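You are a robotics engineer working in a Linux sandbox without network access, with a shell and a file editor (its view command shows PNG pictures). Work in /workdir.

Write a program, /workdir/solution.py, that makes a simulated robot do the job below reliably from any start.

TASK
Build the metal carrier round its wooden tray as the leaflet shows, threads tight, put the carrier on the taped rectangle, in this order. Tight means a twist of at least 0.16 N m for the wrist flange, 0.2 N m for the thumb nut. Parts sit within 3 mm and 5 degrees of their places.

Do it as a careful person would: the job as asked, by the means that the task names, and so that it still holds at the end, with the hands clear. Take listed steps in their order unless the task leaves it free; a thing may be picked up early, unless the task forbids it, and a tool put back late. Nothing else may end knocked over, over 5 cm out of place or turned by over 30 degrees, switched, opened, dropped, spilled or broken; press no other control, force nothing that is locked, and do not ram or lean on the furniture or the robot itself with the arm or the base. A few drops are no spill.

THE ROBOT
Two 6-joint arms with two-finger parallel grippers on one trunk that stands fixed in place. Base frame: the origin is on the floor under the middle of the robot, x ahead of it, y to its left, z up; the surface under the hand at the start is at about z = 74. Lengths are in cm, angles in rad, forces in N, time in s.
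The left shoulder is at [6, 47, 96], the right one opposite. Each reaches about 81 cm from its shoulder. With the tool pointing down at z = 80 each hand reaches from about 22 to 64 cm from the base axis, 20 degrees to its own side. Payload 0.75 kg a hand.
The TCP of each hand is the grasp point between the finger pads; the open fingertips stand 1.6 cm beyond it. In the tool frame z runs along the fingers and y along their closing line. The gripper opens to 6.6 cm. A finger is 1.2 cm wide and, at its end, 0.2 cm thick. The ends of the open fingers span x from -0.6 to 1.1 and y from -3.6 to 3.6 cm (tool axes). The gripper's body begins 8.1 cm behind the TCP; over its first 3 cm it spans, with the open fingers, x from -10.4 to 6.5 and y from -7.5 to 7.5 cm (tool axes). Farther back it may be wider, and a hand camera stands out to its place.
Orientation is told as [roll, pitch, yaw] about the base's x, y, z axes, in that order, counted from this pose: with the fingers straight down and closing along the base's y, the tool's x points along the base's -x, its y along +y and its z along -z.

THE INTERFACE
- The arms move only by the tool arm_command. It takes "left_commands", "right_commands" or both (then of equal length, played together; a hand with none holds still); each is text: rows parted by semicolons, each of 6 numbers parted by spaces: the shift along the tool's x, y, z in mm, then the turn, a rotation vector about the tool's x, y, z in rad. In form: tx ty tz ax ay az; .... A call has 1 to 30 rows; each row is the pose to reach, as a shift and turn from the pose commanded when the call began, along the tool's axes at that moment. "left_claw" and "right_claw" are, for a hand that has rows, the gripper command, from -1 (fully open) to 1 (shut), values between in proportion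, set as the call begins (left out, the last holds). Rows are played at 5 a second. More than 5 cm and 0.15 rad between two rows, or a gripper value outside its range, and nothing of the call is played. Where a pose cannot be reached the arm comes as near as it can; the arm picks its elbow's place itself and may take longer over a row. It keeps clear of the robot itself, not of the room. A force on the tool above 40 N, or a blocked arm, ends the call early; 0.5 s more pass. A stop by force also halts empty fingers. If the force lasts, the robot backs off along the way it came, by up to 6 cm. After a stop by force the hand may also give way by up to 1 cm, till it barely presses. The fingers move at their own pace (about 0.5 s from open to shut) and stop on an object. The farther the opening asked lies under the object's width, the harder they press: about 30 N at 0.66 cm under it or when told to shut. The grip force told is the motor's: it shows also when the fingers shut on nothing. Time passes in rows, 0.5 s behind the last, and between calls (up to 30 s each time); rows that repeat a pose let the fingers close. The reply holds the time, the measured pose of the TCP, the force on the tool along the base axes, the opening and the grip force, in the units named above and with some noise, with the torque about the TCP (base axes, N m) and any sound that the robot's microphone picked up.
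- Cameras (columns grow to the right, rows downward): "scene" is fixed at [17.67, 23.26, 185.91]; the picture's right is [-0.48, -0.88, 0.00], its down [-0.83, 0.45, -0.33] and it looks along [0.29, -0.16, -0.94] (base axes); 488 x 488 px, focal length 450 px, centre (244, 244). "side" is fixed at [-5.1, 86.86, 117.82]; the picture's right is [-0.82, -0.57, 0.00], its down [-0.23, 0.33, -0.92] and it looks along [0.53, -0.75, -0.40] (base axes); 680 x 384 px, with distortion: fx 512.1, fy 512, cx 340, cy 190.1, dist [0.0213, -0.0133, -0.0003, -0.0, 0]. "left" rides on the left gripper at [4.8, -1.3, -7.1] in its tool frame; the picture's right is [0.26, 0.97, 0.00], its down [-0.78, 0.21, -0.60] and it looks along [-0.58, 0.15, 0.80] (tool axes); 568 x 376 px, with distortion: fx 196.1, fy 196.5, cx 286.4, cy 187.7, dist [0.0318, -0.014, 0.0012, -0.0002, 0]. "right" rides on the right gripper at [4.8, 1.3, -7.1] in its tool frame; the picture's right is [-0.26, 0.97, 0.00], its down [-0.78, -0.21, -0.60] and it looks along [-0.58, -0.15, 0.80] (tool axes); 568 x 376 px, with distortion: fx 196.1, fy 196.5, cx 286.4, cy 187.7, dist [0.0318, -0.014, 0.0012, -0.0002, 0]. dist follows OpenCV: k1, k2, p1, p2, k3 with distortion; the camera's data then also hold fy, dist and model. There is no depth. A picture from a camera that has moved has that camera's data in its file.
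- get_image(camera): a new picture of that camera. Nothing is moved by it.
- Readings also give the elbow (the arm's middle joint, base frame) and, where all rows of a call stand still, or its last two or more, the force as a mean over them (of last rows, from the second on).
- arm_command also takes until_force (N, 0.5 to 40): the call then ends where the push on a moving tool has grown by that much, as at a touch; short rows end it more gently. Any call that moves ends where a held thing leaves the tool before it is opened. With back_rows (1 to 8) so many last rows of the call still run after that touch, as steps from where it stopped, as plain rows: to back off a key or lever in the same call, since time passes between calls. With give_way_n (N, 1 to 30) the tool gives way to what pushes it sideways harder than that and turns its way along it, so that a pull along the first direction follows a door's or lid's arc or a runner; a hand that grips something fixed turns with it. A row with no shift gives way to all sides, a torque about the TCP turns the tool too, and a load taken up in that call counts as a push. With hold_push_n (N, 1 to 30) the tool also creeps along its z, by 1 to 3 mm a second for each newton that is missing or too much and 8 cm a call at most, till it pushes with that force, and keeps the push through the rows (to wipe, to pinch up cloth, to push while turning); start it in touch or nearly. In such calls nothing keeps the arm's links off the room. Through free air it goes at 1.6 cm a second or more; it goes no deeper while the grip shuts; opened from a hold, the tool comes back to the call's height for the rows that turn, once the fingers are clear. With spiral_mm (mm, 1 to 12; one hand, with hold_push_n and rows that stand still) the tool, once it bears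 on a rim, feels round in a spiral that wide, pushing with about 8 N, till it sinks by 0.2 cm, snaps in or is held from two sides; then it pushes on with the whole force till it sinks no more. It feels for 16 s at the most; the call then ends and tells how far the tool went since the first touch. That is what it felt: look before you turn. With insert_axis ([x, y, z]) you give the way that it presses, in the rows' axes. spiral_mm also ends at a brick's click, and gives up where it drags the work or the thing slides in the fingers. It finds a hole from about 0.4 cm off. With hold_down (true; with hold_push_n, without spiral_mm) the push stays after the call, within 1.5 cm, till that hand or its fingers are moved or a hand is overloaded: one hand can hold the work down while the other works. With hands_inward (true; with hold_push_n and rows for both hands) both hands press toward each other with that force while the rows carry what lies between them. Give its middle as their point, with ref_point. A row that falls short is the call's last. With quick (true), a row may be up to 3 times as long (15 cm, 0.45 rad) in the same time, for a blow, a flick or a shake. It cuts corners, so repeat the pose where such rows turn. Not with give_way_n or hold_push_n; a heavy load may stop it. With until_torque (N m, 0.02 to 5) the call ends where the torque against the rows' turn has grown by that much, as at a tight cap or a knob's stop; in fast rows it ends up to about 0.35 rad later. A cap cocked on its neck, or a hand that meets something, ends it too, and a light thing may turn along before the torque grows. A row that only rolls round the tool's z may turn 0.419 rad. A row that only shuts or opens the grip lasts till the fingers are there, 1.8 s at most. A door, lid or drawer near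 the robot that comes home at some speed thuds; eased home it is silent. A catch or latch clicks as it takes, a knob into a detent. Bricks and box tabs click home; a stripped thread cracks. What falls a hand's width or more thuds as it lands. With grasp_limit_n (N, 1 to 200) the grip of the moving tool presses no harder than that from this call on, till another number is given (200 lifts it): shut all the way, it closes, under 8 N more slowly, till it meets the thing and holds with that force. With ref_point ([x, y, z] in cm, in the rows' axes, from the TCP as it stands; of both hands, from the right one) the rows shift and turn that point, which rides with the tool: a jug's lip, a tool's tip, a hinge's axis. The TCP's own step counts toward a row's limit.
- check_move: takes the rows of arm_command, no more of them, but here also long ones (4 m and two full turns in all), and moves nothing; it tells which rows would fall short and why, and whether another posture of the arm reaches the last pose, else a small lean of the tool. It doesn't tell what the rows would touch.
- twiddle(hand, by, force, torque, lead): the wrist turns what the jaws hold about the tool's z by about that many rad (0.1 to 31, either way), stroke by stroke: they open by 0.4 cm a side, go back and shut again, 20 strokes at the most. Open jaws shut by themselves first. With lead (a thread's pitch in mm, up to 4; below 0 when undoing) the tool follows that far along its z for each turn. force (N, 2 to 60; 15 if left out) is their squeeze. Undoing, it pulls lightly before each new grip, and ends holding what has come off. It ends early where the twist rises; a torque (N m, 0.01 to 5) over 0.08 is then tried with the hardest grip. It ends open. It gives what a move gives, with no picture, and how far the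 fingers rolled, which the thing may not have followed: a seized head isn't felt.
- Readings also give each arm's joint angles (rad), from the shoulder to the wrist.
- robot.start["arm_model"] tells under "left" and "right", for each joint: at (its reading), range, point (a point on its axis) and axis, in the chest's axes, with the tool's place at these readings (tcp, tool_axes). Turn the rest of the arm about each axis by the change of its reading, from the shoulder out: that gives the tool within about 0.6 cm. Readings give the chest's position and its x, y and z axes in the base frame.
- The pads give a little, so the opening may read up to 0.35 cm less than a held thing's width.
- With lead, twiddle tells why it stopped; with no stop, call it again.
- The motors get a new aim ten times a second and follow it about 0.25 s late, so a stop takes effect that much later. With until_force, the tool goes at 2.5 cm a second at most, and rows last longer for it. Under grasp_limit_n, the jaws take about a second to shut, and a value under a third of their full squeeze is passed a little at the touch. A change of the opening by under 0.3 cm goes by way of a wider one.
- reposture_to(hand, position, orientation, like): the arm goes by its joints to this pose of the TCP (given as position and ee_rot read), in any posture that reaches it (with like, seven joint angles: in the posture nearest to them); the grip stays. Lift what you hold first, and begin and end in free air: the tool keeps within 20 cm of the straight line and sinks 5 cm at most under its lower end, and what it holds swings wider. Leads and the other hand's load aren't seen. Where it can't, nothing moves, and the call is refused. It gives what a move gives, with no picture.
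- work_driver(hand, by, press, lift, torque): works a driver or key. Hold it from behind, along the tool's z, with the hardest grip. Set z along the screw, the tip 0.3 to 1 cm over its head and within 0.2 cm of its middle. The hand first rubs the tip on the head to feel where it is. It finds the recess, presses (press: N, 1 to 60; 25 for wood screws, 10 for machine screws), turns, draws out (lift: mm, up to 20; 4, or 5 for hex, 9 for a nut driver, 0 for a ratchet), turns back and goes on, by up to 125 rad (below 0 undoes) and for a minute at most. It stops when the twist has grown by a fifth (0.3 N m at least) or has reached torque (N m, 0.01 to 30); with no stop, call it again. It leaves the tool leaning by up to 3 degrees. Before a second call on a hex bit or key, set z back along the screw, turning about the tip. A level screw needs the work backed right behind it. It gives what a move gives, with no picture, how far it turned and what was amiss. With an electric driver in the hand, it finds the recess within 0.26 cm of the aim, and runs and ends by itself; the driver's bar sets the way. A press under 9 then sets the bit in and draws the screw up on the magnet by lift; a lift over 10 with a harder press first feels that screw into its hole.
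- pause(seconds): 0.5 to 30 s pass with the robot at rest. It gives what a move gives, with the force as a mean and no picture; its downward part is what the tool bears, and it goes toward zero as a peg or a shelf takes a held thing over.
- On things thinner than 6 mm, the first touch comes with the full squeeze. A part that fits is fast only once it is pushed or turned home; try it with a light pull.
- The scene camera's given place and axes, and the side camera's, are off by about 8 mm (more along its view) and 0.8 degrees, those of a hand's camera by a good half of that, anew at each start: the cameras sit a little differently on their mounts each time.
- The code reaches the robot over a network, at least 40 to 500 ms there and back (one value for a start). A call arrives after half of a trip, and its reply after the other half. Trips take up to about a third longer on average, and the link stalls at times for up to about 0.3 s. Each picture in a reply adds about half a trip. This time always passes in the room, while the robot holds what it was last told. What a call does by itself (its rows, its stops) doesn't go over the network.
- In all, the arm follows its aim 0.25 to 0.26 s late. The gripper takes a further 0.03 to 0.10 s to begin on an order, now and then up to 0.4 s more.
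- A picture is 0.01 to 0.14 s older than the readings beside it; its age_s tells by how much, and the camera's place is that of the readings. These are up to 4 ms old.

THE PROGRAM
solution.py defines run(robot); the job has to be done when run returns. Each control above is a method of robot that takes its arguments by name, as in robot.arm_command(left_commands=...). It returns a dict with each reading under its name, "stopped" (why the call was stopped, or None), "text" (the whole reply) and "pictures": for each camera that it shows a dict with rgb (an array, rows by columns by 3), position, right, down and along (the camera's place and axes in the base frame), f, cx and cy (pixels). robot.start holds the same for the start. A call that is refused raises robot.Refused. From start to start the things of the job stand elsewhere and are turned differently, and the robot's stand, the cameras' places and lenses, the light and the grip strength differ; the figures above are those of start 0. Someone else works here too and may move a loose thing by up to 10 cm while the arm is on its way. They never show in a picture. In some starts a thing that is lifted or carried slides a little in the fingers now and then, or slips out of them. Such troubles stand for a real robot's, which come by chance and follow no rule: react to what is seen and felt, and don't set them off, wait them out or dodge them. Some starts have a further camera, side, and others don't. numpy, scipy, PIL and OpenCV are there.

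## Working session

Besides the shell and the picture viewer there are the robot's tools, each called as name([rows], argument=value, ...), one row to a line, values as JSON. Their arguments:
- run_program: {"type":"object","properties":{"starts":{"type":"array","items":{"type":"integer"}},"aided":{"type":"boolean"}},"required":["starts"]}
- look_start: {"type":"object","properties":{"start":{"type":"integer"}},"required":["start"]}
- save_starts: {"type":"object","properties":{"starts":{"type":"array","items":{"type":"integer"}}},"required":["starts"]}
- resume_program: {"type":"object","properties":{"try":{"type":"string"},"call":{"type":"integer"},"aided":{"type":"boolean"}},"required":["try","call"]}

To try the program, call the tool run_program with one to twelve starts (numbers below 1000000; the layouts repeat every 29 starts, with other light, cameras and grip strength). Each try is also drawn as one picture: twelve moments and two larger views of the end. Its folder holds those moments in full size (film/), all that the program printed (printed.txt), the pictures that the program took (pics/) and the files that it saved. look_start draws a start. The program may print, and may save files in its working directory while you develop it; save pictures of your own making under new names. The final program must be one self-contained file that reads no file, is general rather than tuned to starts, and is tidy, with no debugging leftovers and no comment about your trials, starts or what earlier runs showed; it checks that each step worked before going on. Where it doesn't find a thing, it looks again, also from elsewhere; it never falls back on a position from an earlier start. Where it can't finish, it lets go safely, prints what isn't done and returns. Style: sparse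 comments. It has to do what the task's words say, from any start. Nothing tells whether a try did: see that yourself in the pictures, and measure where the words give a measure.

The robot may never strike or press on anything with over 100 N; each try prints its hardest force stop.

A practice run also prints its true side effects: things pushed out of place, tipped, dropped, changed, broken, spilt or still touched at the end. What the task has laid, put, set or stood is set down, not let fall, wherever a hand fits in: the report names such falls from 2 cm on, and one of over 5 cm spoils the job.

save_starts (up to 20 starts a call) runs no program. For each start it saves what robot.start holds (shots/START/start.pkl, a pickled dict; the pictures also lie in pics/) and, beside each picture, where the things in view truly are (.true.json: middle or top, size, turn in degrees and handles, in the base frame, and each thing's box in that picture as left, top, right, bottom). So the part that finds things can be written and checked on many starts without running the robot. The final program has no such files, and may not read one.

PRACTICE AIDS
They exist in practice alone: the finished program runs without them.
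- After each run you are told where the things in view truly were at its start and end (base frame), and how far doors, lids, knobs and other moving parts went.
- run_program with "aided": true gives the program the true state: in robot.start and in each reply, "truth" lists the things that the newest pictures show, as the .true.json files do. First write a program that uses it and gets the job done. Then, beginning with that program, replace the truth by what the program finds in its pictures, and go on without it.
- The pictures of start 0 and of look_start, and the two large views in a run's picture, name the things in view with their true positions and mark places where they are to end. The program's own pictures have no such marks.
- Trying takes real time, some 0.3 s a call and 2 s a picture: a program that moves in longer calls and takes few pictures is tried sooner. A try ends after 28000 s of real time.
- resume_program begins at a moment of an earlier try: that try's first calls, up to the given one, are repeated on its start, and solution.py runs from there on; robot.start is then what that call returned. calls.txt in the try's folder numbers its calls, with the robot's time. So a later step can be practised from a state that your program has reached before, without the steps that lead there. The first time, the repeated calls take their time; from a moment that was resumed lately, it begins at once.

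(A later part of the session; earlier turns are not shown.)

```bash
cd /workdir; cat src/k_job.py
```

```text
# ---------------------------------------------------------------- the job

TOP = FRAME + 15.0
HOVER, STROKE, LEAD, WRIST_FRICTION = 0.7, 2.85, 0.1, 0.055
SEARCH = np.r_[[(0, 0, 0)] * 2, circle((0, 0, 0), 0.11, 5)[[0, 2, 4, 1, 3]], circle((0, 0, 0), 0.2, 5)[[0, 2, 4, 1, 3]]]
SEATED = spread(0.1, 0.1, 0.03, 0.002, 0.002, 0.01)


class Seat:
    """The place of a part on its base.

    The part first meets something at the height of the mouth and slides down to that of the floor, which is seen to
    within slack. Its points have to be brought within so much of their places, or else it is swayed by so much along x
    and y. The other hand's camera watches from that try on. The fingers open to gape. A thread has to take that twist.
    """

    def __init__(self, base, at, mouth, points, within, gape, yaw=0.0, play=SEATED, floor=0.0, slack=0.3,
                 sway=(0.25, 0.25), watched=None, twist=0.0):
        self.base, self.rel, self.mouth, self.floor, self.slack = base, Pose(at, Rz(yaw)), mouth, floor, slack
        self.points, self.within, self.sway, self.gape = np.array(points, float), within, sway, gape
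        self.play, self.watched, self.twist, self.thing = play, watched, twist, None

    @property
    def pose(self):
        return self.base.pose @ self.rel

    def nearest(self, thing, pose):
        """The seated pose that is nearest to a pose of the thing."""
        rel = self.pose.inv @ pose
        if thing.name == "cartridge":
            return self.pose @ Pose(R=Rx(np.arctan2(rel.R[2, 1], rel.R[2, 2])))
        return self.pose @ Pose(R=Rz(rel.yaw - (wrap(rel.yaw, thing.period) if thing.period else 0)))

    def miss(self, thing):
        """How a thing lies off the seat, in the seat's axes."""
        return both(self.pose.R.T) @ thing.pose.minus(self.nearest(thing, thing.pose))

    def holds(self, thing):
        miss = self.miss(thing)
        return np.abs(miss[:2]).max() < 0.6 and -0.6 < miss[2] < self.floor + self.slack and norm(miss[3:]) < 0.065

    def adopt(self, thing, play):
        """Lets a thing ride on the base where it is, turned by its symmetry to match the seat."""
        thing.ride(self.base, self.base.pose.inv @ thing.pose @ self.nearest(thing, thing.pose).inv @ self.pose, play)


class Job(Mover):
    def __init__(self, robot):
        super().__init__(robot)
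        self.builder, self.witness, self.undone = self.left, [], []
        carrier, head = self.carrier, self.head
        axis, ends, feet = [(0, 0, 0)], [(-6.8, 0, 0), (6.8, 0, 0)], [(0, -6, 0), (0, 6, 0)]
        self.tray_seat = Seat(carrier, (0, 0, FRAME), 2.2, oblong(7.3, 6, 0), 0.08, 1.2, sway=(0.5, 0.4), watched=0)
        self.grooves = [Seat(self.tray, (0, PITCH * (i - 2), 1.35), 1.85, ends, 0.09,
                             2.8 if i % 4 else 2.3, PI * i, IN_GROOVE, 0, 0.5, (0.4, 0.2), 1) for i in range(5)]
        self.slots = [Seat(carrier, (s * SLOT, 0, FRAME), 2.3, feet, 0.08, 1.4, sway=None,
                           play=spread(0.04, 0.08, 0.03, 0.003, 0.02, 0.005), watched=0) for s in SIDES]
        self.head_seat = Seat(carrier, (0, 0, TOP), ROD_TOP - TOP, [(-ROD, 0, 0), (ROD, 0, 0)], 0.06, 5.2, sway=(0.4, 0.4),
                              play=spread(0.03, 0.03, 0.04, 0.01, 0.003, 0.003), watched=0)
        self.rods = [Seat(head, (s * ROD, 0, 0.78), ROD_TOP - TOP - 0.78, axis, 0.05, 3.3, floor=0.6, twist=0.2) for s in SIDES]
        self.stud = Seat(head, (0, 0, 3.26), 1.34, axis, 0.05, 5.2, floor=0.55, twist=0.16)
        self.nipples = [Seat(head, (s * NIPPLE, 0, 3.16), 1.14, axis, 0.05, 2.6, floor=0.45) for s in SIDES]
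        self.seats = {"tray": [self.tray_seat], "cartridge": self.grooves, "plate": self.slots, "head": [self.head_seat],
                      "nut": self.rods, "flange": [self.stud], "coupler": self.nipples}
        self.nests = {"cartridge": [Seat(self.pad, t.home.p, 0.75, ends, 0.15, 2.8, yaw, IN_GROOVE, 0, 0.5)
                                    for t in self.cartridges for yaw in ENDS],
                      "plate": [Seat(self.rack, t.home.p, 1.8, feet, 0.08, 1.4, sway=None, watched=0) for t in self.plates]}
        self.nooks += [(name, s.base, s.rel.shifted(s.floor * EZ)) for name in self.seats for s in self.seats[name]]

    def prepare(self):
        self.survey()
        for arm in self.arms:
            self.calibrate(arm, 6)
        for thing in self.missing():
            self.find(thing)
        self.builder = min(self.arms, key=lambda arm: norm(self.pad.pose.p - SHOULDER[arm.name]))
        for thing in self.loose():
            seen = any(s.mark is thing.mark and s.eye is not self.scene and s.share > 0.8 for s in self.sightings)
            if not seen and not self.confirm(thing):
                self.dismiss(thing)
                self.find(thing)
        self.find_tips()

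    def find_tips(self):
        """Sees which way each cartridge points."""
        unsure = [t for t in self.cartridges if t.base is self.pad]
        for _ in range(5):
            view = self.look(self.pad.pose.p + EZ, 22, 30)
            if view and self.spot(view, self.pad):
                for thing in list(unsure):
                    play = turned(thing.play, self.pad.pose.R)
                    fits = [self.fit(view, thing, pose, 2 * play) for pose in thing.pose @ Pose(R=Rz(ENDS))]
                    worse, better = sorted(fits, key=lambda fit: fit.score)
                    if better.part > 0.6 and better.score > max(0.95, worse.score + 0.15):
                        thing.ride(self.pad, thing.home @ Pose(R=Rz(ENDS[fits.index(better)])), thing.play)
                        unsure.remove(thing)
            if not unsure:
                return
        raise Trouble("the cartridges are not made out")

    def route_to(self, thing, seat, pose=None):
        """Cost and grip of the builder's cheapest way to take a thing straight to a seat."""
        grips = self.usable(self.builder, thing, GRIPS[thing.name], pose or thing.pose)
        grips = grips if thing.period else grips[:1]
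        return self.landing(self.builder, thing, grips, seat.pose @ variants(thing), seat.mouth + 1.5, seat.gape)[:2]

    def pairing(self, things, seats):
        """The things in the order of the seats that they go to most easily."""
        costs = np.array([[min(self.route_to(t, seat)[0], 99 - 5 * i) for t in things] for i, seat in enumerate(seats)])
        return [things[i] for i in linear_sum_assignment(costs)[1]]

    def fair(self, thing, seat):
        """The cost below which a way to a seat is not worth bettering."""
        grips = GRIPS[thing.name] if thing.period else GRIPS[thing.name][:1]
        return max(6, 3 + self.landing(self.builder, thing, grips, seat.pose @ variants(thing), seat.mouth + 1.5, seat.gape)[0])

    def handy(self, thing, seat):
        """A test of poses: whether the builder could easily take the thing from there to the seat."""
        fair = self.fair(thing, seat)
        return lambda pose: self.route_to(thing, seat, pose)[0] < fair

    def free_nests(self, thing):
        """The empty places of a thing's holder, those farthest from the side plates first."""
        others = [t.pose.p for t in self.placed(thing) if t.name == thing.name]
        nests = [nest for nest in self.nests.get(thing.name, ()) if all(norm(p - nest.pose.p) > 1.5 for p in others)]
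        return sorted(nests, key=lambda nest: -norm(nest.pose.p - self.rack.pose.p))

    def regrip(self, thing, seat):
        """Moves a thing within its holder to where it can be taken better; tells whether it could."""
        for nest in self.free_nests(thing):
            grip = self.route_to(thing, nest)[1]
            if grip and self.route_to(thing, seat, nest.pose)[1]:
                self.take(self.builder, thing, grip)
                self.lodge(thing, nest)
                return True
        return False

    def fetch(self, things, seat):
        """Gets one of the things into the builder's hand, held so that it can go to the seat."""
        if any(t.on(self.carrier) for t in things):
            things = [t for t in things if t.on(self.carrier)]
        elif seat in self.grooves:
            things = self.pairing(things, [s for s in self.grooves if not s.thing])[:1]
        for _ in range(4):
            cost, grip, thing = min(((*self.route_to(t, seat), t) for t in things), key=lambda plan: plan[0])
            if cost < (1 + self.fair(thing, seat) if thing.name in FETCHING else np.inf):
                return self.take(self.builder, thing, grip)
            nearest = sorted(things, key=lambda t: norm(t.pose.p - seat.pose.p))
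            if not any(self.relay(t, self.builder, self.handy(t, seat)) if t.name in FETCHING else self.regrip(t, seat)
                       for t in nearest):
                break
        if not grip:
            for thing in things:
                if thing.play is ASTRAY:
                    self.dismiss(thing)
            raise Trouble(f"the {things[0].name} cannot be brought to its place")
        self.take(self.builder, thing, grip)

    def target(self, arm, targets, height, gape):
        """That of the targets to which the hand gets what it holds best, or None."""
        thing, grip = self.holding(arm), copy.copy(arm.grip)
        grip.held = thing.rel.inv
        for gap in (-0.03, -0.45):
            k = self.landing(arm, thing, grip[None], targets, height, gape, gap)[2]
            if k is not None:
                return targets[k]
        return None

    def put_aside(self, arm, anyhow=False):
        """Puts what the hand holds back into its holder, or on the table near by."""
        thing = self.holding(arm)
        for nest in self.free_nests(thing) * (not anyhow):
            if self.target(arm, nest.pose @ variants(thing), nest.mouth + 1.5, nest.gape):
                return self.lodge(thing, nest)
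        if anyhow or thing.name not in self.nests:
            spots = self.free_spots(thing).shifted(0.95 * (thing in self.cartridges) * EZ)
            spots = spots[np.argsort(norm(spots.p - thing.pose.p, axis=1))[:400]][:, None] @ variants(thing)
            target = self.target(arm, Pose(spots.p.reshape(-1, 3), spots.R.reshape(-1, 3, 3)), 2.5, arm.grip.gape)
            if target:
                return self.set_down(arm, target)
        raise Trouble(f"there is no place to put the {thing.name} down")

    def way_in(self, arm, thing, seat, targets):
        """The best of these seated poses; a thing that cannot go to any of them as it is held is put aside."""
        target = self.target(arm, targets, seat.mouth + 1.5, seat.gape)
        if not target:
            self.put_aside(arm)
            raise Trouble(f"the {thing.name} has to be taken anew")
        return target

    def watch(self, arm, thing):
        """Brings the other hand's camera to where it sees what this hand's own tells least."""
        def rate(sights):
            in_line = np.maximum(0.5 - np.abs(unit(sights) @ arm.pose.R[:, 1]), 0)
            return 50 * (unit(sights)[:, 2] - 0.6) ** 2 + (25 if upright else 8) * in_line + 0.3 * norm(sights, axis=1)

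        upright, other = thing in self.plates, self.other(arm)
        other.jaws(OPEN, 2)
        self.witness = [other] * bool(self.approach(thing.pose.p + 3 * upright * EZ, 22, 38, [other], 1.0, rate))

    def sight(self, arm, thing, seat):
        """The tool's pose with the thing seated, by what the cameras show of both."""
        self.check_hold(arm)
        self.measure([self.picture(eye) for eye in self.witness + [arm]], thing, seat.base)
        return seat.nearest(thing, thing.pose) @ thing.rel.inv

    def align(self, arm, thing, seat):
        """Brings a thing near the mouth of its seat; gives the tool's pose with the thing seated."""
        for _ in range(4):
            goal = self.sight(arm, thing, seat)
            self.way_in(arm, thing, seat, seat.nearest(thing, thing.pose)[None])
            over, points = goal.shifted((seat.mouth + HOVER) * EZ), thing.rel(seat.points)
            miss = over(points) - arm.pose(points)
            if np.abs(miss).max() < 0.65:
                break
            if miss[:, 2].max() > 0.3:
                arm.rise(miss[:, 2].max() + 0.2)
            arm.line(over.shifted(0.2 * EZ), 0.6)
        return goal

    def feel(self, arm, thing, seat):
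        """Sways a thing to and fro through its place under a light push."""
        t = np.linspace(0, 1, 31)[1:, None]
        bearing = PI * t + rng.uniform(0, PI)
        path = np.sin(6 * PI * t) * np.c_[np.cos(bearing), np.sin(bearing)]
        path = (path * seat.sway) @ seat.pose.R[:, :2].T
        down = thing.pose.p - arm.pose(-WRIST * EZ)
        arm.press(3)
        arm.sway(np.cross(down, path) / (down @ down))

    def lower(self, arm, thing, seat, goal):
        """Goes down by short stages, feeling round where it is held up; tells whether it got to the floor."""
        def height():
            return (arm.pose @ thing.rel).p[2] - (goal @ thing.rel).p[2]

        patience = 2 if thing.period else 1
        for _ in range(16):
            before = height()
            arm.line(goal.shifted(max(before - 0.75, seat.floor - 0.3) * EZ), 0.3, free=False)
            if arm.snapped or height() < seat.floor + seat.slack - 0.02 - 0.1 * (height() < before - 0.1):
                return True
            if height() > before - 0.2:
                if not patience:
                    return False
                patience -= 1
                if seat.sway:
                    self.feel(arm, thing, seat)
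        return False

    def click(self, arm, seat):
        """Pushes a coupler on, harder each time; once it is heard to latch, the fingers open under a light push."""
        for force in (5, 8, 11):
            if not arm.snapped:
                arm.press(force)
        if arm.snapped:
            arm.press(1)
            arm.play(arm.aim.shifted(np.zeros((4, 3))), seat.gape)
            if not arm.snapped:
                arm.jaws(0, 4)
        return arm.snapped

    def aim(self, arm, thing, seat, offset):
        """Holds a thing right over the mouth of its seat; gives the tool's pose with the thing seated."""
        for _ in range(1 + 2 * len(self.witness)):
            goal, points = self.align(arm, thing, seat).shifted(offset), thing.rel(seat.points)
            before = arm.pose(points)
            arm.settle(goal.shifted((seat.mouth - 0.1) * EZ), points, seat.within, 0.2, 10, HOVER, 0.015)
            if np.abs(arm.pose(points) - before).max() < 0.25:
                break
        return goal

    def insert(self, arm, thing, seat):
        """Dips a thing into the mouth of its seat, again and again round it if need be, and lowers it."""
        for i, offset in enumerate(SEARCH):
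            if i == seat.watched:
                self.watch(arm, thing)
            arm.snapped = False
            goal = self.aim(arm, thing, seat, offset)
            arm.dip(goal.p[2] + seat.mouth - 0.6)
            if self.lower(arm, thing, seat, goal):
                if seat in self.nipples:
                    if self.click(arm, seat):
                        return thing.put(seat.nearest(thing, thing.pose))
                else:
                    self.sight(arm, thing, seat)
                    if seat.holds(thing):
                        return
            arm.rise(goal.p[2] + seat.mouth + HOVER + 0.2 - arm.pose.p[2], 0.5)
        raise Trouble(f"the {thing.name} does not go into its place")

    def inspect(self, thing, seat):
        """Makes sure that a thing that has been let go sits right, looking from elsewhere if it does not seem to."""
        views = [self.picture(eye) for eye in self.witness + [self.builder]]
        for more in (True, True, False):
            try:
                self.measure(views, thing)
                if seat.holds(thing):
                    return
            except Unseen:
                if not more:
                    raise
            if more:
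                thing.rel = thing.home
                views = list(filter(None, [self.look(thing.pose.p + EZ, 14 + thing.radius, 22 + thing.radius)])) or views
        raise Trouble(f"the {thing.name} does not sit right")

    def lodge(self, thing, seat):
        """Puts the thing that the builder holds into a seat, and sees that it is there."""
        arm, self.witness = self.builder, []
        target = self.way_in(arm, thing, seat, seat.pose @ variants(thing))
        self.travel(arm, (target @ thing.rel.inv).shifted((seat.mouth + 2.3) * EZ))
        self.insert(arm, thing, seat)
        if thing in self.plates:
            arm.settle(seat.nearest(thing, thing.pose) @ thing.rel.inv, within=0.08, height=0.5, lean=0.03)
        seat.adopt(thing, 4 * SEATED + seat.play + spread(0, 0, 0.3 * seat.floor, 0, 0, 0))
        self.let_go(arm, seat.gape, arm.grip.above + 1)
        if seat in self.nipples and not arm.snapped:
            raise Trouble("the coupler has come unlatched")
        self.inspect(thing, seat)
        thing.home, thing.play = seat.rel.shifted(seat.floor * bool(seat.twist) * EZ), seat.play

    def install(self, things, seat):
        if self.holding(self.builder) not in things:
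            self.fetch(things, seat)
        thing = self.holding(self.builder)
        self.lodge(thing, seat)
        seat.thing = thing

    def poise(self, seat, spun, aside=0.0):
        """Brings the open fingers round a screwed part, with the wrist rolled so far and the part aside of its axis."""
        arm, thing, grips = self.builder, seat.thing, GRIPS[seat.thing.name][:]
        grips.gape, grips.pad, grips.pose = seat.gape, grips.pad + aside * EX, grips.pose @ Pose(-aside * EX)
        rolls = SIGN[arm.name] * (joints(arm.name, thing.pose @ grips.pose)[:, 5] - arm.x[5])
        grip = grips[np.argmin(np.abs(rolls - spun))]
        self.come_to(arm, thing, grip)
        return grip

    def unhand(self, seat, grip):
        """Lets go of a screwed part; twisting the flange may have turned the whole carrier."""
        self.let_go(self.builder, seat.gape, grip.above + 1)
        if seat is self.stud:
            self.carrier.stand(self.carrier.pose, 0.4, 0.2)
            self.confirm(self.carrier)

    def screw(self, seat, gap=-1.0, back=0.0):
        """Runs a part down its thread stroke by stroke, till that gap is left or it is snug, and turns it back so far."""
        arm, thing = self.builder, seat.thing
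        thing.play = seat.play + spread(0, 0, 0.1, 0, 0, 0)
        grip = self.poise(seat, 0.15 - STROKE)
        for _ in range(13):
            arm.jaws(0, 4)
            start, height = arm.spun, thing.home.p[2] - seat.rel.p[2]
            if abs(arm.width - grip.width) > 0.3:
                break
            angle = min(STROKE - start, 2 * PI * max(height - gap, 0) / LEAD)
            snug = not arm.roll(angle, 0.4 if height > 0.15 else 0.28, until_torque=0.12) or arm.twist > 0.19
            drop = LEAD * (arm.spun - start) / (2 * PI)
            thing.rel = thing.home = thing.home.shifted(-min(height, drop) * EZ)
            if snug and back:
                if arm.spun - back < -STROKE:
                    arm.jaws(seat.gape)
                    arm.roll(back)
                    arm.jaws(0, 4)
                arm.roll(-back)
            if snug or height - drop < gap + 0.02:
                return self.unhand(seat, grip)
            arm.jaws(seat.gape)
            arm.roll(-STROKE - arm.spun)
            with contextlib.suppress(Unseen):
                self.measure([self.picture(arm)], thing)
            arm.settle(Pose((thing.pose @ grip.pose).p, Rz(arm.pose.yaw + PI) @ DOWN), [grip.pad], 0.12, 0.2, 4, lean=0.025)
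        self.unhand(seat, grip)
        raise Trouble(f"the {thing.name} does not run down its thread")

    def wrench(self, seat):
        """Turns a snug part on by small steps, in the middle of the pads.

        Gives the twist that it took, and whether that is ample or all that the fingers can give.
        """
        arm, felt, narrowest, done = self.builder, [0.0, 0.0], OPEN, False
        grip = self.poise(seat, -1.0, TIP[0])
        arm.jaws(0, 5)
        while len(felt) < 16 and abs(arm.width - grip.width) < 0.3 and not done:
            narrowest = min(narrowest, arm.width)
            arm.roll(0.1, 0.04, 4, TIP[0])
            felt.append(arm.twist - WRIST_FRICTION)
            done = min(felt[-2:]) > seat.twist + 0.1
            if arm.width > narrowest + 0.035 and max(felt) > 0.8 * seat.twist and not done:
                done = arm.roll(0.38, about=TIP[0])
        self.unhand(seat, grip)
        return np.sort(felt)[-2:].mean(), done

    def tighten(self, seat):
        best, wanted = 0.0, seat.twist + 0.105
        for _ in range(10):
            twist, done = self.wrench(seat)
            best, wanted = max(best, twist), wanted - 0.035 * done
            if done and best > wanted:
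                break
            if twist < 0.08:
                self.screw(seat)
        self.witness, seat.floor, seat.thing.home = [], 0.05, seat.rel
        self.inspect(seat.thing, seat)
        if best < seat.twist:
            self.undone.append(f"a {seat.thing.name} took a twist of only {best:.2f} N m")

    def fasten(self, things, seats):
        """Screws parts on. None is tightened before all are down, as one nut alone would lever the head up."""
        for seat in seats:
            self.fill(things, [seat])
            self.persist(self.screw, seat, -1.0 if seat is seats[-1] else 0.17, 0.9 * (seat is not seats[0]))
        for seat in seats[:-1]:
            self.persist(self.screw, seat)
        for seat in seats:
            self.persist(self.tighten, seat)

    def built(self, thing):
        return any(seat.thing is thing for seat in self.seats.get(thing.name, ()))

    def recover(self, trouble):
        """Frees the hands of what they do not hold, and finds again what has gone astray."""
        for arm in self.arms:
            if arm not in self.parked:
                if not self.holding(arm) and arm.width < 1.2:
                    arm.jaws(1.4)
                if self.room(arm)(arm.angles[None]) < 0.5:
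                    arm.rise(2.5)
        if isinstance(trouble, Unseen):
            thing, root = trouble.thing, trouble.thing.stack[0]
            thing.last = thing.pose.p
            if thing.base in self.arms:
                thing.play = 2 * thing.play
            elif root is self.tray or not self.confirm(root):
                root.lose()
            elif thing is not root and not self.built(thing) and not self.confirm(thing):
                thing.origin = thing.pose
                thing.lose()
        if self.carrying and self.holding(self.carrying):
            self.put_aside(self.carrying)
        self.carrying = None
        for thing in self.missing():
            self.find(thing)
        for thing in self.loose():
            self.set_upright(thing, self.builder)

    def persist(self, step, *args):
        trouble = None
        for tries_left in reversed(range(8)):
            try:
                if trouble:
                    self.recover(trouble)
                return step(*args)
            except Trouble as new:
                trouble = new
                if not tries_left or isinstance(new, Lost):
                    raise

    def fill(self, things, seats):
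        for seat in seats:
            if not seat.thing:
                self.persist(self.install, [t for t in things if not self.built(t)], seat)

    def place_for_tray(self):
        arm, seat = self.builder, self.tray_seat

        def cost(spots):
            grips = self.usable(arm, self.tray, GRIPS["tray"], self.tray.pose)
            seats = spots[:, None] @ seat.rel @ variants(self.tray)
            return np.min([g.cost + arm.strain(seats @ g.held).min(1) for g in grips] + [np.full(len(spots.p), 99)], 0)

        if self.route_to(self.tray, seat)[0] > 8:
            self.shift_carrier(self.station(cost, lambda: self.route_to(self.tray, seat)[0] < 6))

    def gather(self, station):
        """Fetches early the parts that the carrier, built at that place, would cut off."""
        @contextlib.contextmanager
        def finished():
            names = list(self.seats)
            earlier = [zip([t for t in self.things if t.name == name], self.seats[name])
                       for name in names[names.index("plate"):names.index(thing.name)]]
            with self.supposing(*itertools.chain(*earlier)):
                for other in self.loose():
                    if other is not thing:
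                        other.lose()
                self.carrier.stand(station)
                yield self.seats[thing.name]

        def handy(pose):
            with finished() as seats:
                return all(self.handy(thing, seat)(pose) for seat in seats)

        def later():
            twins = [t for t in self.things if t.name == thing.name and t is not thing]
            with finished() as seats, self.supposing(*zip(twins, seats)):
                return self.relay_plan(thing, self.builder, self.handy(thing, seats[-1]))

        swept = self.swept(self.course(station, 12) or station[None])
        for thing in self.loose():
            for _ in range(3):
                plan, good = (None, True) if handy(thing.pose) else later()
                if good or not self.relay(thing, self.builder, handy, swept, not plan):
                    break

    def place_for_building(self):
        def cost(spots):
            wrists = spots(vec((-ROD, 0, TOP + 5 + WRIST), (ROD, 0, TOP + 5 + WRIST), (0, 0, TOP + 9 + WRIST)))
            reach = norm(wrists - SHOULDER[self.builder.name], axis=2)
            askew = 2 * np.abs(wrap(spots.yaw - self.tape.pose.yaw, PI))
            return np.where(reach.max(1) < 58, ((np.maximum(reach - 51, 0) / 2.5) ** 2).sum(1) + askew, np.inf)

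        def suits():
            if not all(any(self.route_to(t, seat)[1] for t in self.cartridges) for seat in self.grooves):
                return False
            with self.supposing():
                for seat in self.slots:
                    cost, plate = min(((self.route_to(t, seat)[0], t) for t in self.plates if t.on(self.rack)),
                                      key=lambda plan: plan[0])
                    plate.ride(seat.base, seat.rel, seat.play)
                    if cost == np.inf:
                        return False
            here = self.carrier.pose
            with self.supposing(*zip(self.plates, self.slots), (self.head, self.head_seat)):
                return self.towing(glide(here, here.shifted(8 * unit(self.tape.pose.p - here.p))))

        station = self.station(cost, suits)
        self.gather(station)
        self.shift_carrier(station)
        self.gather(self.carrier.pose)

    def withdraw(self):
        """Puts down what the hands still hold, and takes them clear."""
        for arm in self.arms:
            for anyhow in (False, True):
                with contextlib.suppress(Trouble, self.robot.Refused):
                    if self.holding(arm):
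                        self.put_aside(arm, anyhow)
        for arm in self.arms:
            with contextlib.suppress(Trouble, self.robot.Refused):
                self.park(arm)

    def steps(self):
        return [("finding the parts", self.prepare),
                ("room for the tray", lambda: self.persist(self.place_for_tray)),
                ("the tray", lambda: self.fill([self.tray], [self.tray_seat])),
                ("room for building", lambda: self.persist(self.place_for_building)),
                ("the cartridges", lambda: self.fill(self.cartridges, self.grooves)),
                ("the side plates", lambda: self.fill(self.plates, self.slots)),
                ("the head", lambda: self.fill([self.head], [self.head_seat])),
                ("the thumb nuts", lambda: self.fasten(self.nuts, self.rods)),
                ("the flange", lambda: self.fasten([self.flange], [self.stud])),
                ("the couplers", lambda: self.fill(self.couplers, self.nipples)),
                ("the carrier onto the rectangle", lambda: self.persist(self.deliver))]
```

```bash
cd /workdir; cat src/i_hands.py src/j_carrier.py
```

```text
# ---------------------------------------------------------------- taking and putting

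class Grips:
    """Ways to hold a thing: tool poses in its frame that bring a point of the pads to one of the given points.

    Shut with a skew on a flat thing, the pads bring it into line with them once it is free: that is held.
    """

    def __init__(self, points, yaws, leans, width, gape, above, pad, skews=(0,), askew=20.0, extra=0.0, press=0.0):
        k, yaw, lean, self.skew = grid(range(len(points)), yaws, np.radians(leans), np.radians(skews)).T
        points, canted = np.array(points, float)[k.astype(int)], Rz(yaw) @ Rx(self.skew)
        points[:, 2] += np.maximum((TIP[2] - pad[2]) * (np.cos(lean) - 1) + 0.46 * np.abs(np.sin(lean)), 0)
        self.pose, self.held = (Pose(points - R @ pad, R) for R in (canted @ Ry(lean) @ DOWN, Rz(yaw) @ Ry(lean) @ DOWN))
        self.up, self.cost = canted[:, :, 2], extra + 2 * lean ** 2 + askew * np.abs(self.skew)
        self.width, self.gape, self.above, self.pad, self.press, self.tilt = width, gape, above, pad, press, 0.0

    def __getitem__(self, i):
        some = copy.copy(self)
        for name in ("pose", "held", "up", "cost", "skew"):
            setattr(some, name, getattr(self, name)[i])
        return some

    def over(self, pose, height):
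        return pose @ self.pose.shifted(height * self.up)


LEANS, FAR = np.arange(-45, 46, 15), (15, 25, 35, 41, 45, 48, 51, -15, -30, -40, -48, -51, -53.5, -56)
HANDLES = Grips(grid((-HANDLE, HANDLE), (0, -2, 2), [HANDLE_Z]), ACROSS, LEANS[1:-1], 0.95, 3.0, 2.2, vec(0.3, 0, 0.3),
                np.outer(SIDES, (7, 18, 28, 37, 46, 55)).ravel(), 1.0)
HANDLES.cost += 0.5 * np.abs(HANDLES.pose(HANDLES.pad)[:, 1])
PLATES = Grips(grid([0], (-2.8, -1.9, 1.9, 2.8), [14.15]), ACROSS, LEANS, 0.38, 2.2, 2.1, vec(0.43, 0, 0.65),
               (0, -6, 6, -12, 12, -18, 18, -24, 24, -29, 29))
PLATES.cost += np.abs(PLATES.pose(PLATES.pad)[:, 1]) * np.where(PLATES.skew, 1.5, 0.3)
GRIPS = {
    "carrier": HANDLES[HANDLES.up[:, 0] * HANDLES.pose.p[:, 0] > 0],
    "tray": Grips([(0, s * 8.745, 1.63) for s in SIDES], ENDS, LEANS, 0.35, 1.25, 1.4, vec(0.43, 0, 1.1)),
    "cartridge": Grips([(x, 0, -0.08) for x in (-0.8, -2, -3.2, 0.2)], ENDS, LEANS, 1.85, 2.9, 1.6, vec(0.43, 0, 1.3),
                       (0, -6, 6), 40.0, press=0.15),
    "plate": PLATES,
    "head": Grips([(0, 0, 2.0)], ENDS, LEANS, 3.55, 5.2, 3.2, vec(0.43, 0, 0.7)),
    "nut": Grips([(0, 0, 1.0)], ROUND, [0], 2.45, 3.8, 1.6, vec(0, 0, 0.85)),
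    "flange": Grips([(0, 0, 3.1)], ROUND, [0], 4.1, 5.6, 2.1, vec(0, 0, 0.3)),
    "coupler": Grips([(0, 0, 1.8)], ROUND, [0], 1.45, 3.0, 2.5, vec(0.3, 0, 0.5)),
}
FETCHING = {
    "head": Grips([(0, 0, 4.0)], ROUND, FAR[:7], 0.55, 2.0, 1.5, vec(0.43, 0, 1.1), extra=8),
    "nut": Grips([(0, 0, 1.0)], ROUND, FAR, 2.45, 3.8, 1.6, vec(0.43, 0, 1.1)),
    "flange": Grips([(0, 0, 3.1)], ROUND, FAR, 4.1, 5.6, 1.9, vec(0.43, 0, 0.8)),
    "coupler": Grips([(0, 0, z) for z in (2.0, 2.6)], ROUND, FAR, 1.4, 3.0, 1.9, vec(0.43, 0, 0.9)),
}
IN_HAND = spread(0.12, 0.05, 0.12, 0.01, 0.025, 0.01)


def tipping(thing, after):
    """Grips that take a fallen round part and turn it about their closing line to the tilt given."""
    plain, rest, then = GRIPS[thing.name], tipped(thing.upright, thing.tilt)[0], tipped(thing.upright, after)[0]
    ends, turns = grid(ENDS, (0, -0.5, 0.5) if thing.period else ROUND).T
    leans = np.r_[0, np.outer(SIDES, (15, 28, 36, 41, 45, 49, 54)).ravel()]
    grips, aligned = (Grips([rest(plain.pose[0](plain.pad))], yaws, leans, plain.width, plain.gape + 0.3, thing.radius,
                            vec(0.43, 0, 1.1)) for yaws in (ends + turns, ends))
    grips.held, grips.tilt = then @ rest.inv @ aligned.held, after
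    grips.cost += 8 * bool(thing.period) * np.abs(turns).repeat(len(leans))
    balls = hand_balls("left", round(grips.gape - 0.35, 1))
    return grips[(grips.held.R[:, 2, 2] < -0.55) & (grips.held(balls[:, :3])[..., 2] > balls[:, 3]).all(1)]


def shifting(thing):
    """Grips for a round part that has rolled against something: by its ends, or the flange by its stem."""
    x, _, z = thing.shape.boxes[0, 1]
    if thing.name == "flange":
        grips = Grips([tipped(thing.upright, thing.tilt)[0](EZ)], ENDS, FAR, 2.15, 3.4, 3.2, vec(0.43, 0, 1.1))
        grips = grips[grips.pose.R[:, 0, 2] > 0]
    else:
        grips = Grips([(0, 0, z)], ACROSS, (0, *FAR), 2 * x, 2 * x + 1.3, thing.radius, vec(0.43, 0, 1.1))
    grips.tilt = thing.tilt
    return grips


def kinds(thing):
    """The sets of grips for a thing, the most useful first."""
    if thing.tilt:
        turning = [tipping(thing, after) for after in (max(thing.tilt - PI / 2, 0.0), thing.tilt)]
        return turning + [shifting(thing)] * (thing.tilt < PI)
    return [kind[thing.name] for kind in (GRIPS, FETCHING) if thing.name in kind]


def variants(thing):
    """The turns about the upright that leave a thing as it is."""
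    return Pose(R=Rz(np.arange(0, 2 * PI - 0.01, thing.period or PI / 12)))


class Hands(Bench):
    """Picks things up, sets them down, and passes them over the table from arm to arm."""

    def effort(self, arm, thing, poses, height):
        return np.maximum(arm.strain(poses, thing.weight), arm.strain(poses.shifted(height * EZ)))

    def passable(self, arm, room, poses, way, gap=-0.03):
        """Which tool poses the hand can come to from that far off."""
        free, way = np.ones(len(poses.p), bool), way + 0 * poses.p
        for share in (0, 0.4, 1):
            free[free] = room(joints(arm.name, poses[free].shifted(share * way[free]))) > gap
        return free

    def usable(self, arm, thing, grips, pose):
        """Those of the grips by which an arm can take a thing at that pose, the cheapest first."""
        grips, height, away = grips[:], grips.above + 1, pose.p - SHOULDER[arm.name]
        if not thing.period:
            grips.pose = Pose(R=Rz(wrap(np.arctan2(away[1], away[0]) - pose.yaw, PI / 12))) @ grips.pose
        grips.cost = grips.cost + self.effort(arm, thing, pose @ grips.pose, height)
        grips = grips[np.argsort(grips.cost)[:min(160, np.isfinite(grips.cost).sum())]]
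        room = self.room(arm, *[thing] * (thing is not self.carrier), width=grips.gape)
        grips = grips[self.passable(arm, room, pose @ grips.pose, height * grips.up @ pose.R.T)]
        if thing.name in FETCHING:
            grips.cost += 2 * ramp(room(joints(arm.name, (pose @ grips.pose).shifted(7 * EZ))), 1.2, 0)
        return grips[np.argsort(grips.cost)]

    def landing(self, arm, thing, grips, targets, height, gape, gap=-0.03):
        """Cost, grip and target of the cheapest way to put a thing, held by one of the grips, at one of the targets."""
        k, g = grid(range(len(targets.p)), range(len(grips.cost))).T.astype(int)
        poses = targets[k] @ grips.held[g]
        cost = grips.cost[g] + self.effort(arm, thing, poses, height)
        order = np.argsort(cost)[:np.isfinite(cost).sum()]
        room = self.room(arm, thing, width=gape - 0.35)
        for some in np.split(order, range(24, len(order), 24)):
            for i in some[self.passable(arm, room, poses[some], height * EZ, gap)]:
                return cost[i], grips[g[i]], k[i]
        return np.inf, None, None

    def come_to(self, arm, thing, grip):
        """Brings the open fingers round a thing."""
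        if abs(arm.width - grip.gape) > 0.2:
            arm.jaws(grip.gape)
        self.travel(arm, grip.over(thing.pose, grip.above + 1))
        for _ in range(3):
            self.measure([self.picture(arm)], thing)
            goal, over = (grip.over(thing.pose, height) for height in (0, grip.above))
            if not np.isfinite(arm.strain(goal)) or self.room(arm, thing, width=grip.gape)(joints(arm.name, goal)[None]) < -0.3:
                raise Trouble(f"the {thing.name} has to be taken another way")
            near = norm((arm.pose.p - over.p)[:2]) < 0.5 + norm(grip.up[:2])
            arm.line(over, 0.8)
            if near:
                break
        arm.settle(over, within=0.15, height=0.4, tries=3)
        done = arm.line(goal, 0.6, free=False)
        if done and arm.pose.p[2] > goal.p[2] + 0.3:
            done = arm.line(goal.shifted(max(goal.p[2] - arm.pose.p[2], -0.7) * EZ), 0.3, free=False)
        if not done or arm.pose.p[2] > goal.p[2] + 0.45:
            raise Trouble(f"the fingers do not get round the {thing.name}")
        arm.settle(goal, within=0.11, height=0.12 + grip.press, tries=4)
        if grip.press:
            arm.line(arm.pose.shifted(-grip.press * (1 + (thing.play is ASTRAY)) * EZ), 0.3, free=False)
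            arm.rest()

    def grasp(self, arm, thing, grip):
        self.come_to(arm, thing, grip)
        gently = bool(grip.skew) and thing in self.plates
        shut = arm.jaws(0, 8 if gently else 5, grasp_limit_n=13 if gently else 200)
        if shut and arm.width > grip.width + 0.2:
            shut = arm.rest(4)
        under, over = min(0.35, 0.4 * grip.width), 0.3 + 2 * abs(grip.skew) * gently
        if not shut or arm.squeeze < 5 or not -under < arm.width - grip.width < over:
            if thing.base and thing.play is ASTRAY and abs(arm.width - grip.width) > 0.6 * grip.width:
                self.dismiss(thing)
            self.let_go(arm, grip.gape, grip.above + 1)
            raise Trouble(f"the fingers miss the {thing.name}")
        arm.grip = grip

    def take(self, arm, thing, grip, lift=3.8):
        self.grasp(arm, thing, grip)
        thing.origin = thing.pose
        rel = grip.held.inv if grip.skew else arm.pose.inv @ thing.pose @ grip.pose @ grip.held.inv
        rel = rel.shifted(-rel(grip.held(grip.pad))[1] * EY)
        swing = lever(rel.p - grip.pad)
        thing.ride(arm, rel, swing @ IN_HAND @ swing.T * (1 if thing.period or thing.tilt else 0.3))
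        thing.tip(grip.tilt)
        arm.bear(thing.weight)
        arm.rise(lift, 0.5)
        if grip.skew:
            arm.jaws(0, 4, grasp_limit_n=200)
        self.glance(arm)

    def glance(self, arm):
        """Sees how the hand holds a thing; where it does not show, the jaws' word is taken."""
        self.check_hold(arm)
        with contextlib.suppress(Unseen):
            self.measure([self.picture(arm)], self.holding(arm))

    def let_go(self, arm, opening, height):
        arm.bear(0)
        arm.rest()
        arm.jaws(opening, 4, grasp_limit_n=200)
        arm.rise(height, 0.6)

    def set_down(self, arm, target):
        thing = self.holding(arm)
        self.travel(arm, (target @ thing.rel.inv).shifted(2.8 * EZ))
        self.glance(arm)
        goal = target @ thing.rel.inv
        arm.line(goal.shifted(0.8 * EZ), 0.8)
        arm.line(goal.shifted(-0.25 * EZ), 0.35, free=False)
        thing.stand(thing.pose)
        self.let_go(arm, arm.grip.gape, arm.grip.above + 1)
        self.measure([self.picture(arm)], thing)

    def free_spots(self, thing, keep_out=()):
        """Poses at which a thing would stand clear of the table's edge, of the other things and of these shapes."""
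        lo, hi = self.table.min(0), self.table.max(0)
        at = grid(np.arange(lo[0], hi[0], 2.0), np.arange(lo[1], hi[1], 2.0), np.arange(0, thing.period or 0.1, PI / 12))
        at = at[np.min([norm(at[:, :2] - s[:2], axis=1) for s in SHOULDER.values()], 0) < 66]
        half, spots = thing.shape.boxes[0, 1, :2], flat(*at.T)
        r = min(*half, 2.5)
        feet = grid(*(np.linspace(-s, s, 1 + int(s)) for s in half - r), [1])
        spots = spots[self.inland(spots(feet)).min(1) > r + 1.5]
        boxes = boxes_of([(t.shape, t.pose) for t in self.placed(thing, *self.arms)] + list(keep_out))
        return spots[np.concatenate([box_gaps(boxes, spots[i:i + 300](feet), r) for i in range(0, len(spots.p), 300)]) > 2.3]

    def relay_plan(self, thing, taker, suits, keep_out=(), sets=None):
        """Arm, grip and target that bring a thing to a place that suits, or else nearer to the taker; and if it suits."""
        choices = []
        for arm, kind in itertools.product(self.arms, sets or kinds(thing)):
            grips = self.usable(arm, thing, kind, thing.pose)
            if not thing.period:
                grips = grips[np.sort(np.unique(grips.held.R[:, 2].round(2), axis=0, return_index=True)[1])]
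            choices += [(arm, grip) for grip in grips[:6]]
        with self.supposing():
            thing.tip(kind.tilt)
            return self.best_relay(thing, taker, suits, keep_out, choices)

    def best_relay(self, thing, taker, suits, keep_out, choices):
        spots, turns, grips = self.free_spots(thing, keep_out), variants(thing)[::1 if thing.period else 2], kinds(thing)[0]
        worth = np.min([g.cost + taker.strain(spots @ g.pose, thing.weight) for g in grips[::6 if thing.side else 1]], 0)
        worth = np.minimum(worth + 0.02 * norm(spots.p - thing.pose.p, axis=1), norm(spots.p - SHOULDER[taker.name], axis=1) / 3)
        plans = []
        for arm, grip in choices:
            near = np.flatnonzero(norm((spots.p - SHOULDER[arm.name])[:, :2], axis=1) < 73)
            near = near[np.argsort(worth[near])[:8000 if thing.tilt else 700]]
            cost = arm.strain(spots[near][:, None] @ turns @ grip.held, thing.weight).min(1)
            cost = worth[near] + 0.4 * (grip.cost + cost)
            plans += [(c, i, arm, grip) for c, i in zip(cost, near) if c < np.inf]
        tried, chosen = [], None
        for _, i, arm, grip in sorted(plans, key=lambda plan: plan[0]):
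            key = np.r_[spots.p[i, :2], 8 * spots[i].yaw, 9 * (arm is taker), 9 * grip.held.R[2]]
            if tried and norm(key - tried, axis=1).min() < 3.5:
                continue
            tried.append(key)
            k = self.landing(arm, thing, grip[None], spots[i] @ turns, 2.5, grip.gape)[2]
            if k is not None and suits(spots[i]):
                return (arm, grip, spots[i] @ turns[k]), True
            if k is not None and not chosen and norm(spots.p[i] - thing.pose.p) > 6:
                chosen = arm, grip, spots[i] @ turns[k]
            if len(tried) > (80 if chosen else 400):
                break
        return chosen, False

    def graspable(self, thing):
        return any(self.usable(arm, thing, kind, thing.pose).cost.size for arm in self.arms for kind in kinds(thing))

    def carry(self, thing, arm, grip, target):
        self.carrying = arm
        self.take(arm, thing, grip)
        self.set_down(arm, target)
        self.carrying = None

    def make_way(self, thing, taker, keep_out):
        """Moves another loose thing that keeps both hands from this one."""
        def frees(pose):
            with self.supposing():
                other.stand(pose)
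                return self.graspable(thing)

        for other in self.loose():
            if other is not thing and frees(flat(999, 0)):
                plan, good = self.relay_plan(other, taker, frees, keep_out)
                if good:
                    return self.carry(other, *plan)

    def relay(self, thing, taker, suits=lambda pose: True, keep_out=(), anyhow=True):
        """Tells whether the thing was moved."""
        if anyhow and not self.graspable(thing):
            self.make_way(thing, taker, keep_out)
        plan, good = self.relay_plan(thing, taker, suits, keep_out)
        if good or plan and anyhow:
            self.carry(thing, *plan)
            return True
        return False

    def set_upright(self, thing, taker):
        """Stands a fallen round part up again, by a right angle at a time, and from another place if need be."""
        def suits(pose):
            return self.usable(taker, thing, kinds(thing)[0], pose).cost.min(initial=9) < 6

        for _ in range(6):
            if not thing.tilt:
                return
            if not self.graspable(thing):
                self.make_way(thing, taker, ())
            plan = next(filter(None, (self.relay_plan(thing, taker, suits, sets=[kind])[0] for kind in kinds(thing))), None)
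            if not plan:
                break
            self.carry(thing, *plan)
            if not self.confirm(thing):
                raise Unseen(thing)
        raise Trouble(f"the {thing.name} has fallen over")


# ---------------------------------------------------------------- sliding the carrier

FOOT = np.array([(-10.6, -9.4), (-4, -10.8), (4, -10.8), (10.6, -9.4), (10.6, -5), (13.6, -4.5), (13.6, 4.5), (10.6, 5),
                 (10.6, 9.4), (-10.6, 9.4), (-10.6, 5), (-13.6, 4.5), (-13.6, -4.5), (-10.6, -5)])
FOOT = np.r_[np.linspace(FOOT, np.roll(FOOT, 1, 0), 4, endpoint=False).reshape(-1, 2), grid((-5, 5), (-5, 5))]
FOOT = np.c_[FOOT, np.full(len(FOOT), 0.2)]


def glide(*poses):
    """Table poses in small steps from one of these to the next."""
    out = [np.r_[poses[0].p[:2], poses[0].yaw][None]]
    for pose in poses[1:]:
        last = out[-1][-1]
        d = np.r_[pose.p[:2] - last[:2], wrap(pose.yaw - last[2])]
        out.append(np.linspace(last, last + d, 2 + int(norm(d * (1, 1, 13)) / 0.7))[1:])
    return flat(*np.vstack(out).T)


def trail(start, goal, side, bow):
    """Table poses along a curve on which the carrier follows the handle on that side like a trailer."""
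    t = np.linspace(0, 1, 90)[:, None]
    pull = side * norm(goal.p - start.p) / 3
    a, b, c, d = start.p, start.p + bow[0] * pull * start.R[:, 0], goal.p - bow[1] * pull * goal.R[:, 0], goal.p
    at = (1 - t) ** 3 * a + 3 * t * (1 - t) ** 2 * b + 3 * t * t * (1 - t) * c + t ** 3 * d
    heading = side * ((1 - t) ** 2 * (b - a) + 2 * t * (1 - t) * (c - b) + t * t * (d - c))
    return flat(*at.T[:2], np.arctan2(heading[:, 1], heading[:, 0]))


class Mover(Hands):
    """Slides the carrier over the table by its handles."""

    def berth(self, poses):
        """The gap between the carrier at these poses and the table's edge or the things that stay where they are."""
        boxes = boxes_of((t.shape, t.pose) for t in self.placed(self.carrier, *self.arms, *self.loose()))
        gaps = [box_gaps(boxes, poses[i:i + 200](FOOT), 0) for i in range(0, len(poses.p), 200)]
        return np.minimum(np.concatenate(gaps), self.inland(poses.p) - 10.5)

    def course(self, goal, tries=1):
        """Of so many free paths for the carrier the one with the least in its way, or None."""
        start, paths = self.carrier.pose, []
        need = min(1.5, self.berth(start[None])[0] - 0.2, self.berth(goal[None])[0] - 0.2)
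        for wide in np.linspace(0, 1, 120):
            shares = 0.5 + wide * rng.uniform(-0.5, 0.5, 2).repeat(3)
            middle = start.nudged(shares * goal.minus(start) + 9 * wide * rng.normal(size=6) * (1, 1, 0, 0, 0, 0.02))
            path = glide(start, middle, goal)
            if self.berth(path).min() > need - wide:
                paths.append(path)
            if len(paths) == tries:
                break
        return min(paths, key=lambda path: len(path.p) + 25 * len(self.in_way(path)), default=None)

    def swept(self, path):
        return [(self.carrier.shape, pose) for pose in path[::-3]]

    def in_way(self, path):
        boxes = boxes_of(self.swept(path))
        return [t for t in self.loose() if box_gaps(boxes, t.pose(t.shape.balls()[:, :3]), t.shape.balls()[:, 3]) < 1.2]

    def towing(self, path, side=0):
        """The arm and grip that take the carrier farthest along a path, and through how many of its poses."""
        plans = []
        for arm in self.arms:
            grips = self.usable(arm, self.carrier, GRIPS["carrier"], path[0])
            for grip in grips[side * grips.pose.p[:, 0] >= 0]:
                cost = grip.cost + arm.strain(path @ grip.pose)
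                n = np.argmax(np.r_[cost, np.inf] > max(7, cost[0] + 1))
                plans.append((cost[:n].max() - 30 * n / len(cost), n, arm, grip))
        best = None
        for score, n, arm, grip in sorted(plans, key=lambda plan: plan[0])[:40]:
            if best and best[0] <= score:
                break
            gaps = self.room(arm, self.carrier, width=grip.gape)(joints(arm.name, path[:n] @ grip.pose))
            free = np.argmax(np.r_[gaps, -9] < min(0.8, gaps[0] - 0.2))
            score += 30 * (n - free) / len(path.p)
            if free >= min(5, len(path.p)) and not (best and best[0] <= score):
                best = score, arm, grip, free
        return best and best[1:]

    def drag(self, path, side=0, within=0.6):
        """Slides the carrier along a path for as far as one grip takes it and it keeps to the path."""
        carrier = self.carrier
        plan = self.towing(path, side) or self.towing(path)
        if not plan:
            raise Trouble("neither hand gets at the carrier's handles")
        arm, grip, n = plan
        self.grasp(arm, carrier, grip)
        rel, handle = carrier.pose.inv @ arm.pose, grip.pose(grip.pad)

        def pull(poses):
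            done = arm.follow([np.r_[[arm.angles], joints(arm.name, poses @ rel)]], 0.7, free=False)
            carrier.stand(arm.pose @ rel.inv)
            swing = lever(-carrier.pose.R @ handle)
            carrier.mark.cov = swing @ spread(0.5, 0.5, 0.01, 0.001, 0.001, 0.1) @ swing.T
            if not self.spot(self.picture(arm), carrier, least=0.015, whole=True):
                raise Unseen(carrier)
            return done and arm.width > 0.5 and norm(arm.pose(grip.pad) - carrier.pose(handle)) < 1.5

        try:
            for i in range(1, n, 20):
                stretch_of = path[i:min(i + 20, n)]
                if not pull(stretch_of) or norm(carrier.pose.minus(stretch_of[-1]) * (1, 1, 0, 0, 0, 13)) > 3.5:
                    return
            lead = np.zeros(3)
            for _ in range(4 * (n == len(path.p))):
                miss = (path[-1](handle) - carrier.pose(handle)) * (1, 1, 0)
                lead = lead + 0.8 * miss
                if norm(miss) < within or not pull(glide(carrier.pose, path[-1].shifted(lead))[1:]):
                    return
        finally:
            arm.rest()
            arm.jaws(grip.gape, 4)
            arm.line(arm.pose.shifted((grip.above + 0.5) * carrier.pose.R @ grip.up), 0.8, free=False)

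    def review(self):
        """Makes sure from above that the loose things still are where they were."""
        for arm in self.arms:
            self.park(arm)
        view = self.picture(self.scene)
        for thing in [t for t in (self.carrier, self.tray, *self.loose()) if t.mark]:
            fit = self.fit(view, thing, thing.pose, thing.mark.cov + spread(0.3, 0.3, 0.01, 0.001, 0.001, 0.01), True)
            if (fit.part < 0.3 or fit.share + fit.tint < 1.4) and (not self.confirm(thing) or thing.tilt):
                raise Unseen(thing)

    def shift_carrier(self, goal):
        path, drags = None, 0
        for _ in range(12):
            if norm(goal.minus(self.carrier.pose) * (1, 1, 0, 0, 0, 13)) < 1.6 + 0.5 * drags:
                return
            self.review()
            path = path or self.course(goal, 12)
            if path is None:
                raise Trouble("the carrier has no free way")
            blocking = self.in_way(path)
            if not blocking:
                self.drag(path)
                drags += 1
            if not any([self.relay(thing, self.builder, keep_out=self.swept(path)) for thing in blocking]):
                path = None
        raise Trouble("the carrier does not get to its place")

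    def station(self, cost, suits):
        """The cheapest free place for the carrier that suits; cost rates an array of poses."""
        now = self.carrier.pose
        spots = flat(*grid(np.arange(26, 66, 1.5), np.arange(-45, 46, 1.5), now.yaw + np.arange(-7, 8) * PI / 12).T)
        price = cost(spots) + 0.03 * norm(spots.p - now.p, axis=1) + 0.8 * np.abs(wrap(spots.yaw - now.yaw))
        spots, price = spots[np.isfinite(price)], price[np.isfinite(price)]
        gap = self.berth(spots)
        price = np.where(gap > 1.2, price + np.maximum(3.5 - gap, 0), np.inf)
        for i in peaks(np.c_[spots.p, 12 * spots.R[:, :2, 0]], -price, 2.5, 60):
            if self.course(spots[i]) is not None:
                with self.supposing():
                    for thing in self.in_way(spots[i][None]):
                        thing.lose()
                    self.carrier.stand(spots[i])
                    if suits():
                        return spots[i]
        raise Trouble("there is no place to build the carrier")

    def deliver(self):
        """Slides the carrier onto the middle of the rectangle."""
        carrier, handles = self.carrier, vec((-HANDLE, 0, 0), (HANDLE, 0, 0))
        self.confirm(self.tape)
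        for _ in range(12):
            goals = self.tape.pose @ variants(self.tape) @ Pose((0, 0.7, 0))
            start = carrier.pose
            goal = goals[np.argmax(goals.R[:, :, 0] @ start.R[:, 0])]
            misses = norm((goal(handles) - start(handles))[:, :2], axis=1)
            if misses.max() < 0.3:
                return
            path, side = glide(start, goal), SIDES[misses.argmax()]
            if norm(goal.p - start.p) > 12:
                side = np.sign((goal.p - start.p) @ goal.R[:, 0])
                paths = [trail(start, goal, side, bow) for bow in grid((1, 0.7, 0.45), (1, 1.4))]
                path = max(paths, key=lambda poses: min(self.berth(poses).min(), 1))
                if self.berth(path).min() < 0:
                    path, side = self.course(goal), 0
            self.drag(path, side, 0.12)
            view = self.look(carrier.pose.p + 6 * EZ, 30, 38) if norm(goal.p - carrier.pose.p) < 6 else None
            if view:
                self.spot(view, self.tape)
                self.measure([view], carrier)
        raise Trouble("the carrier does not come to rest on the rectangle")
```

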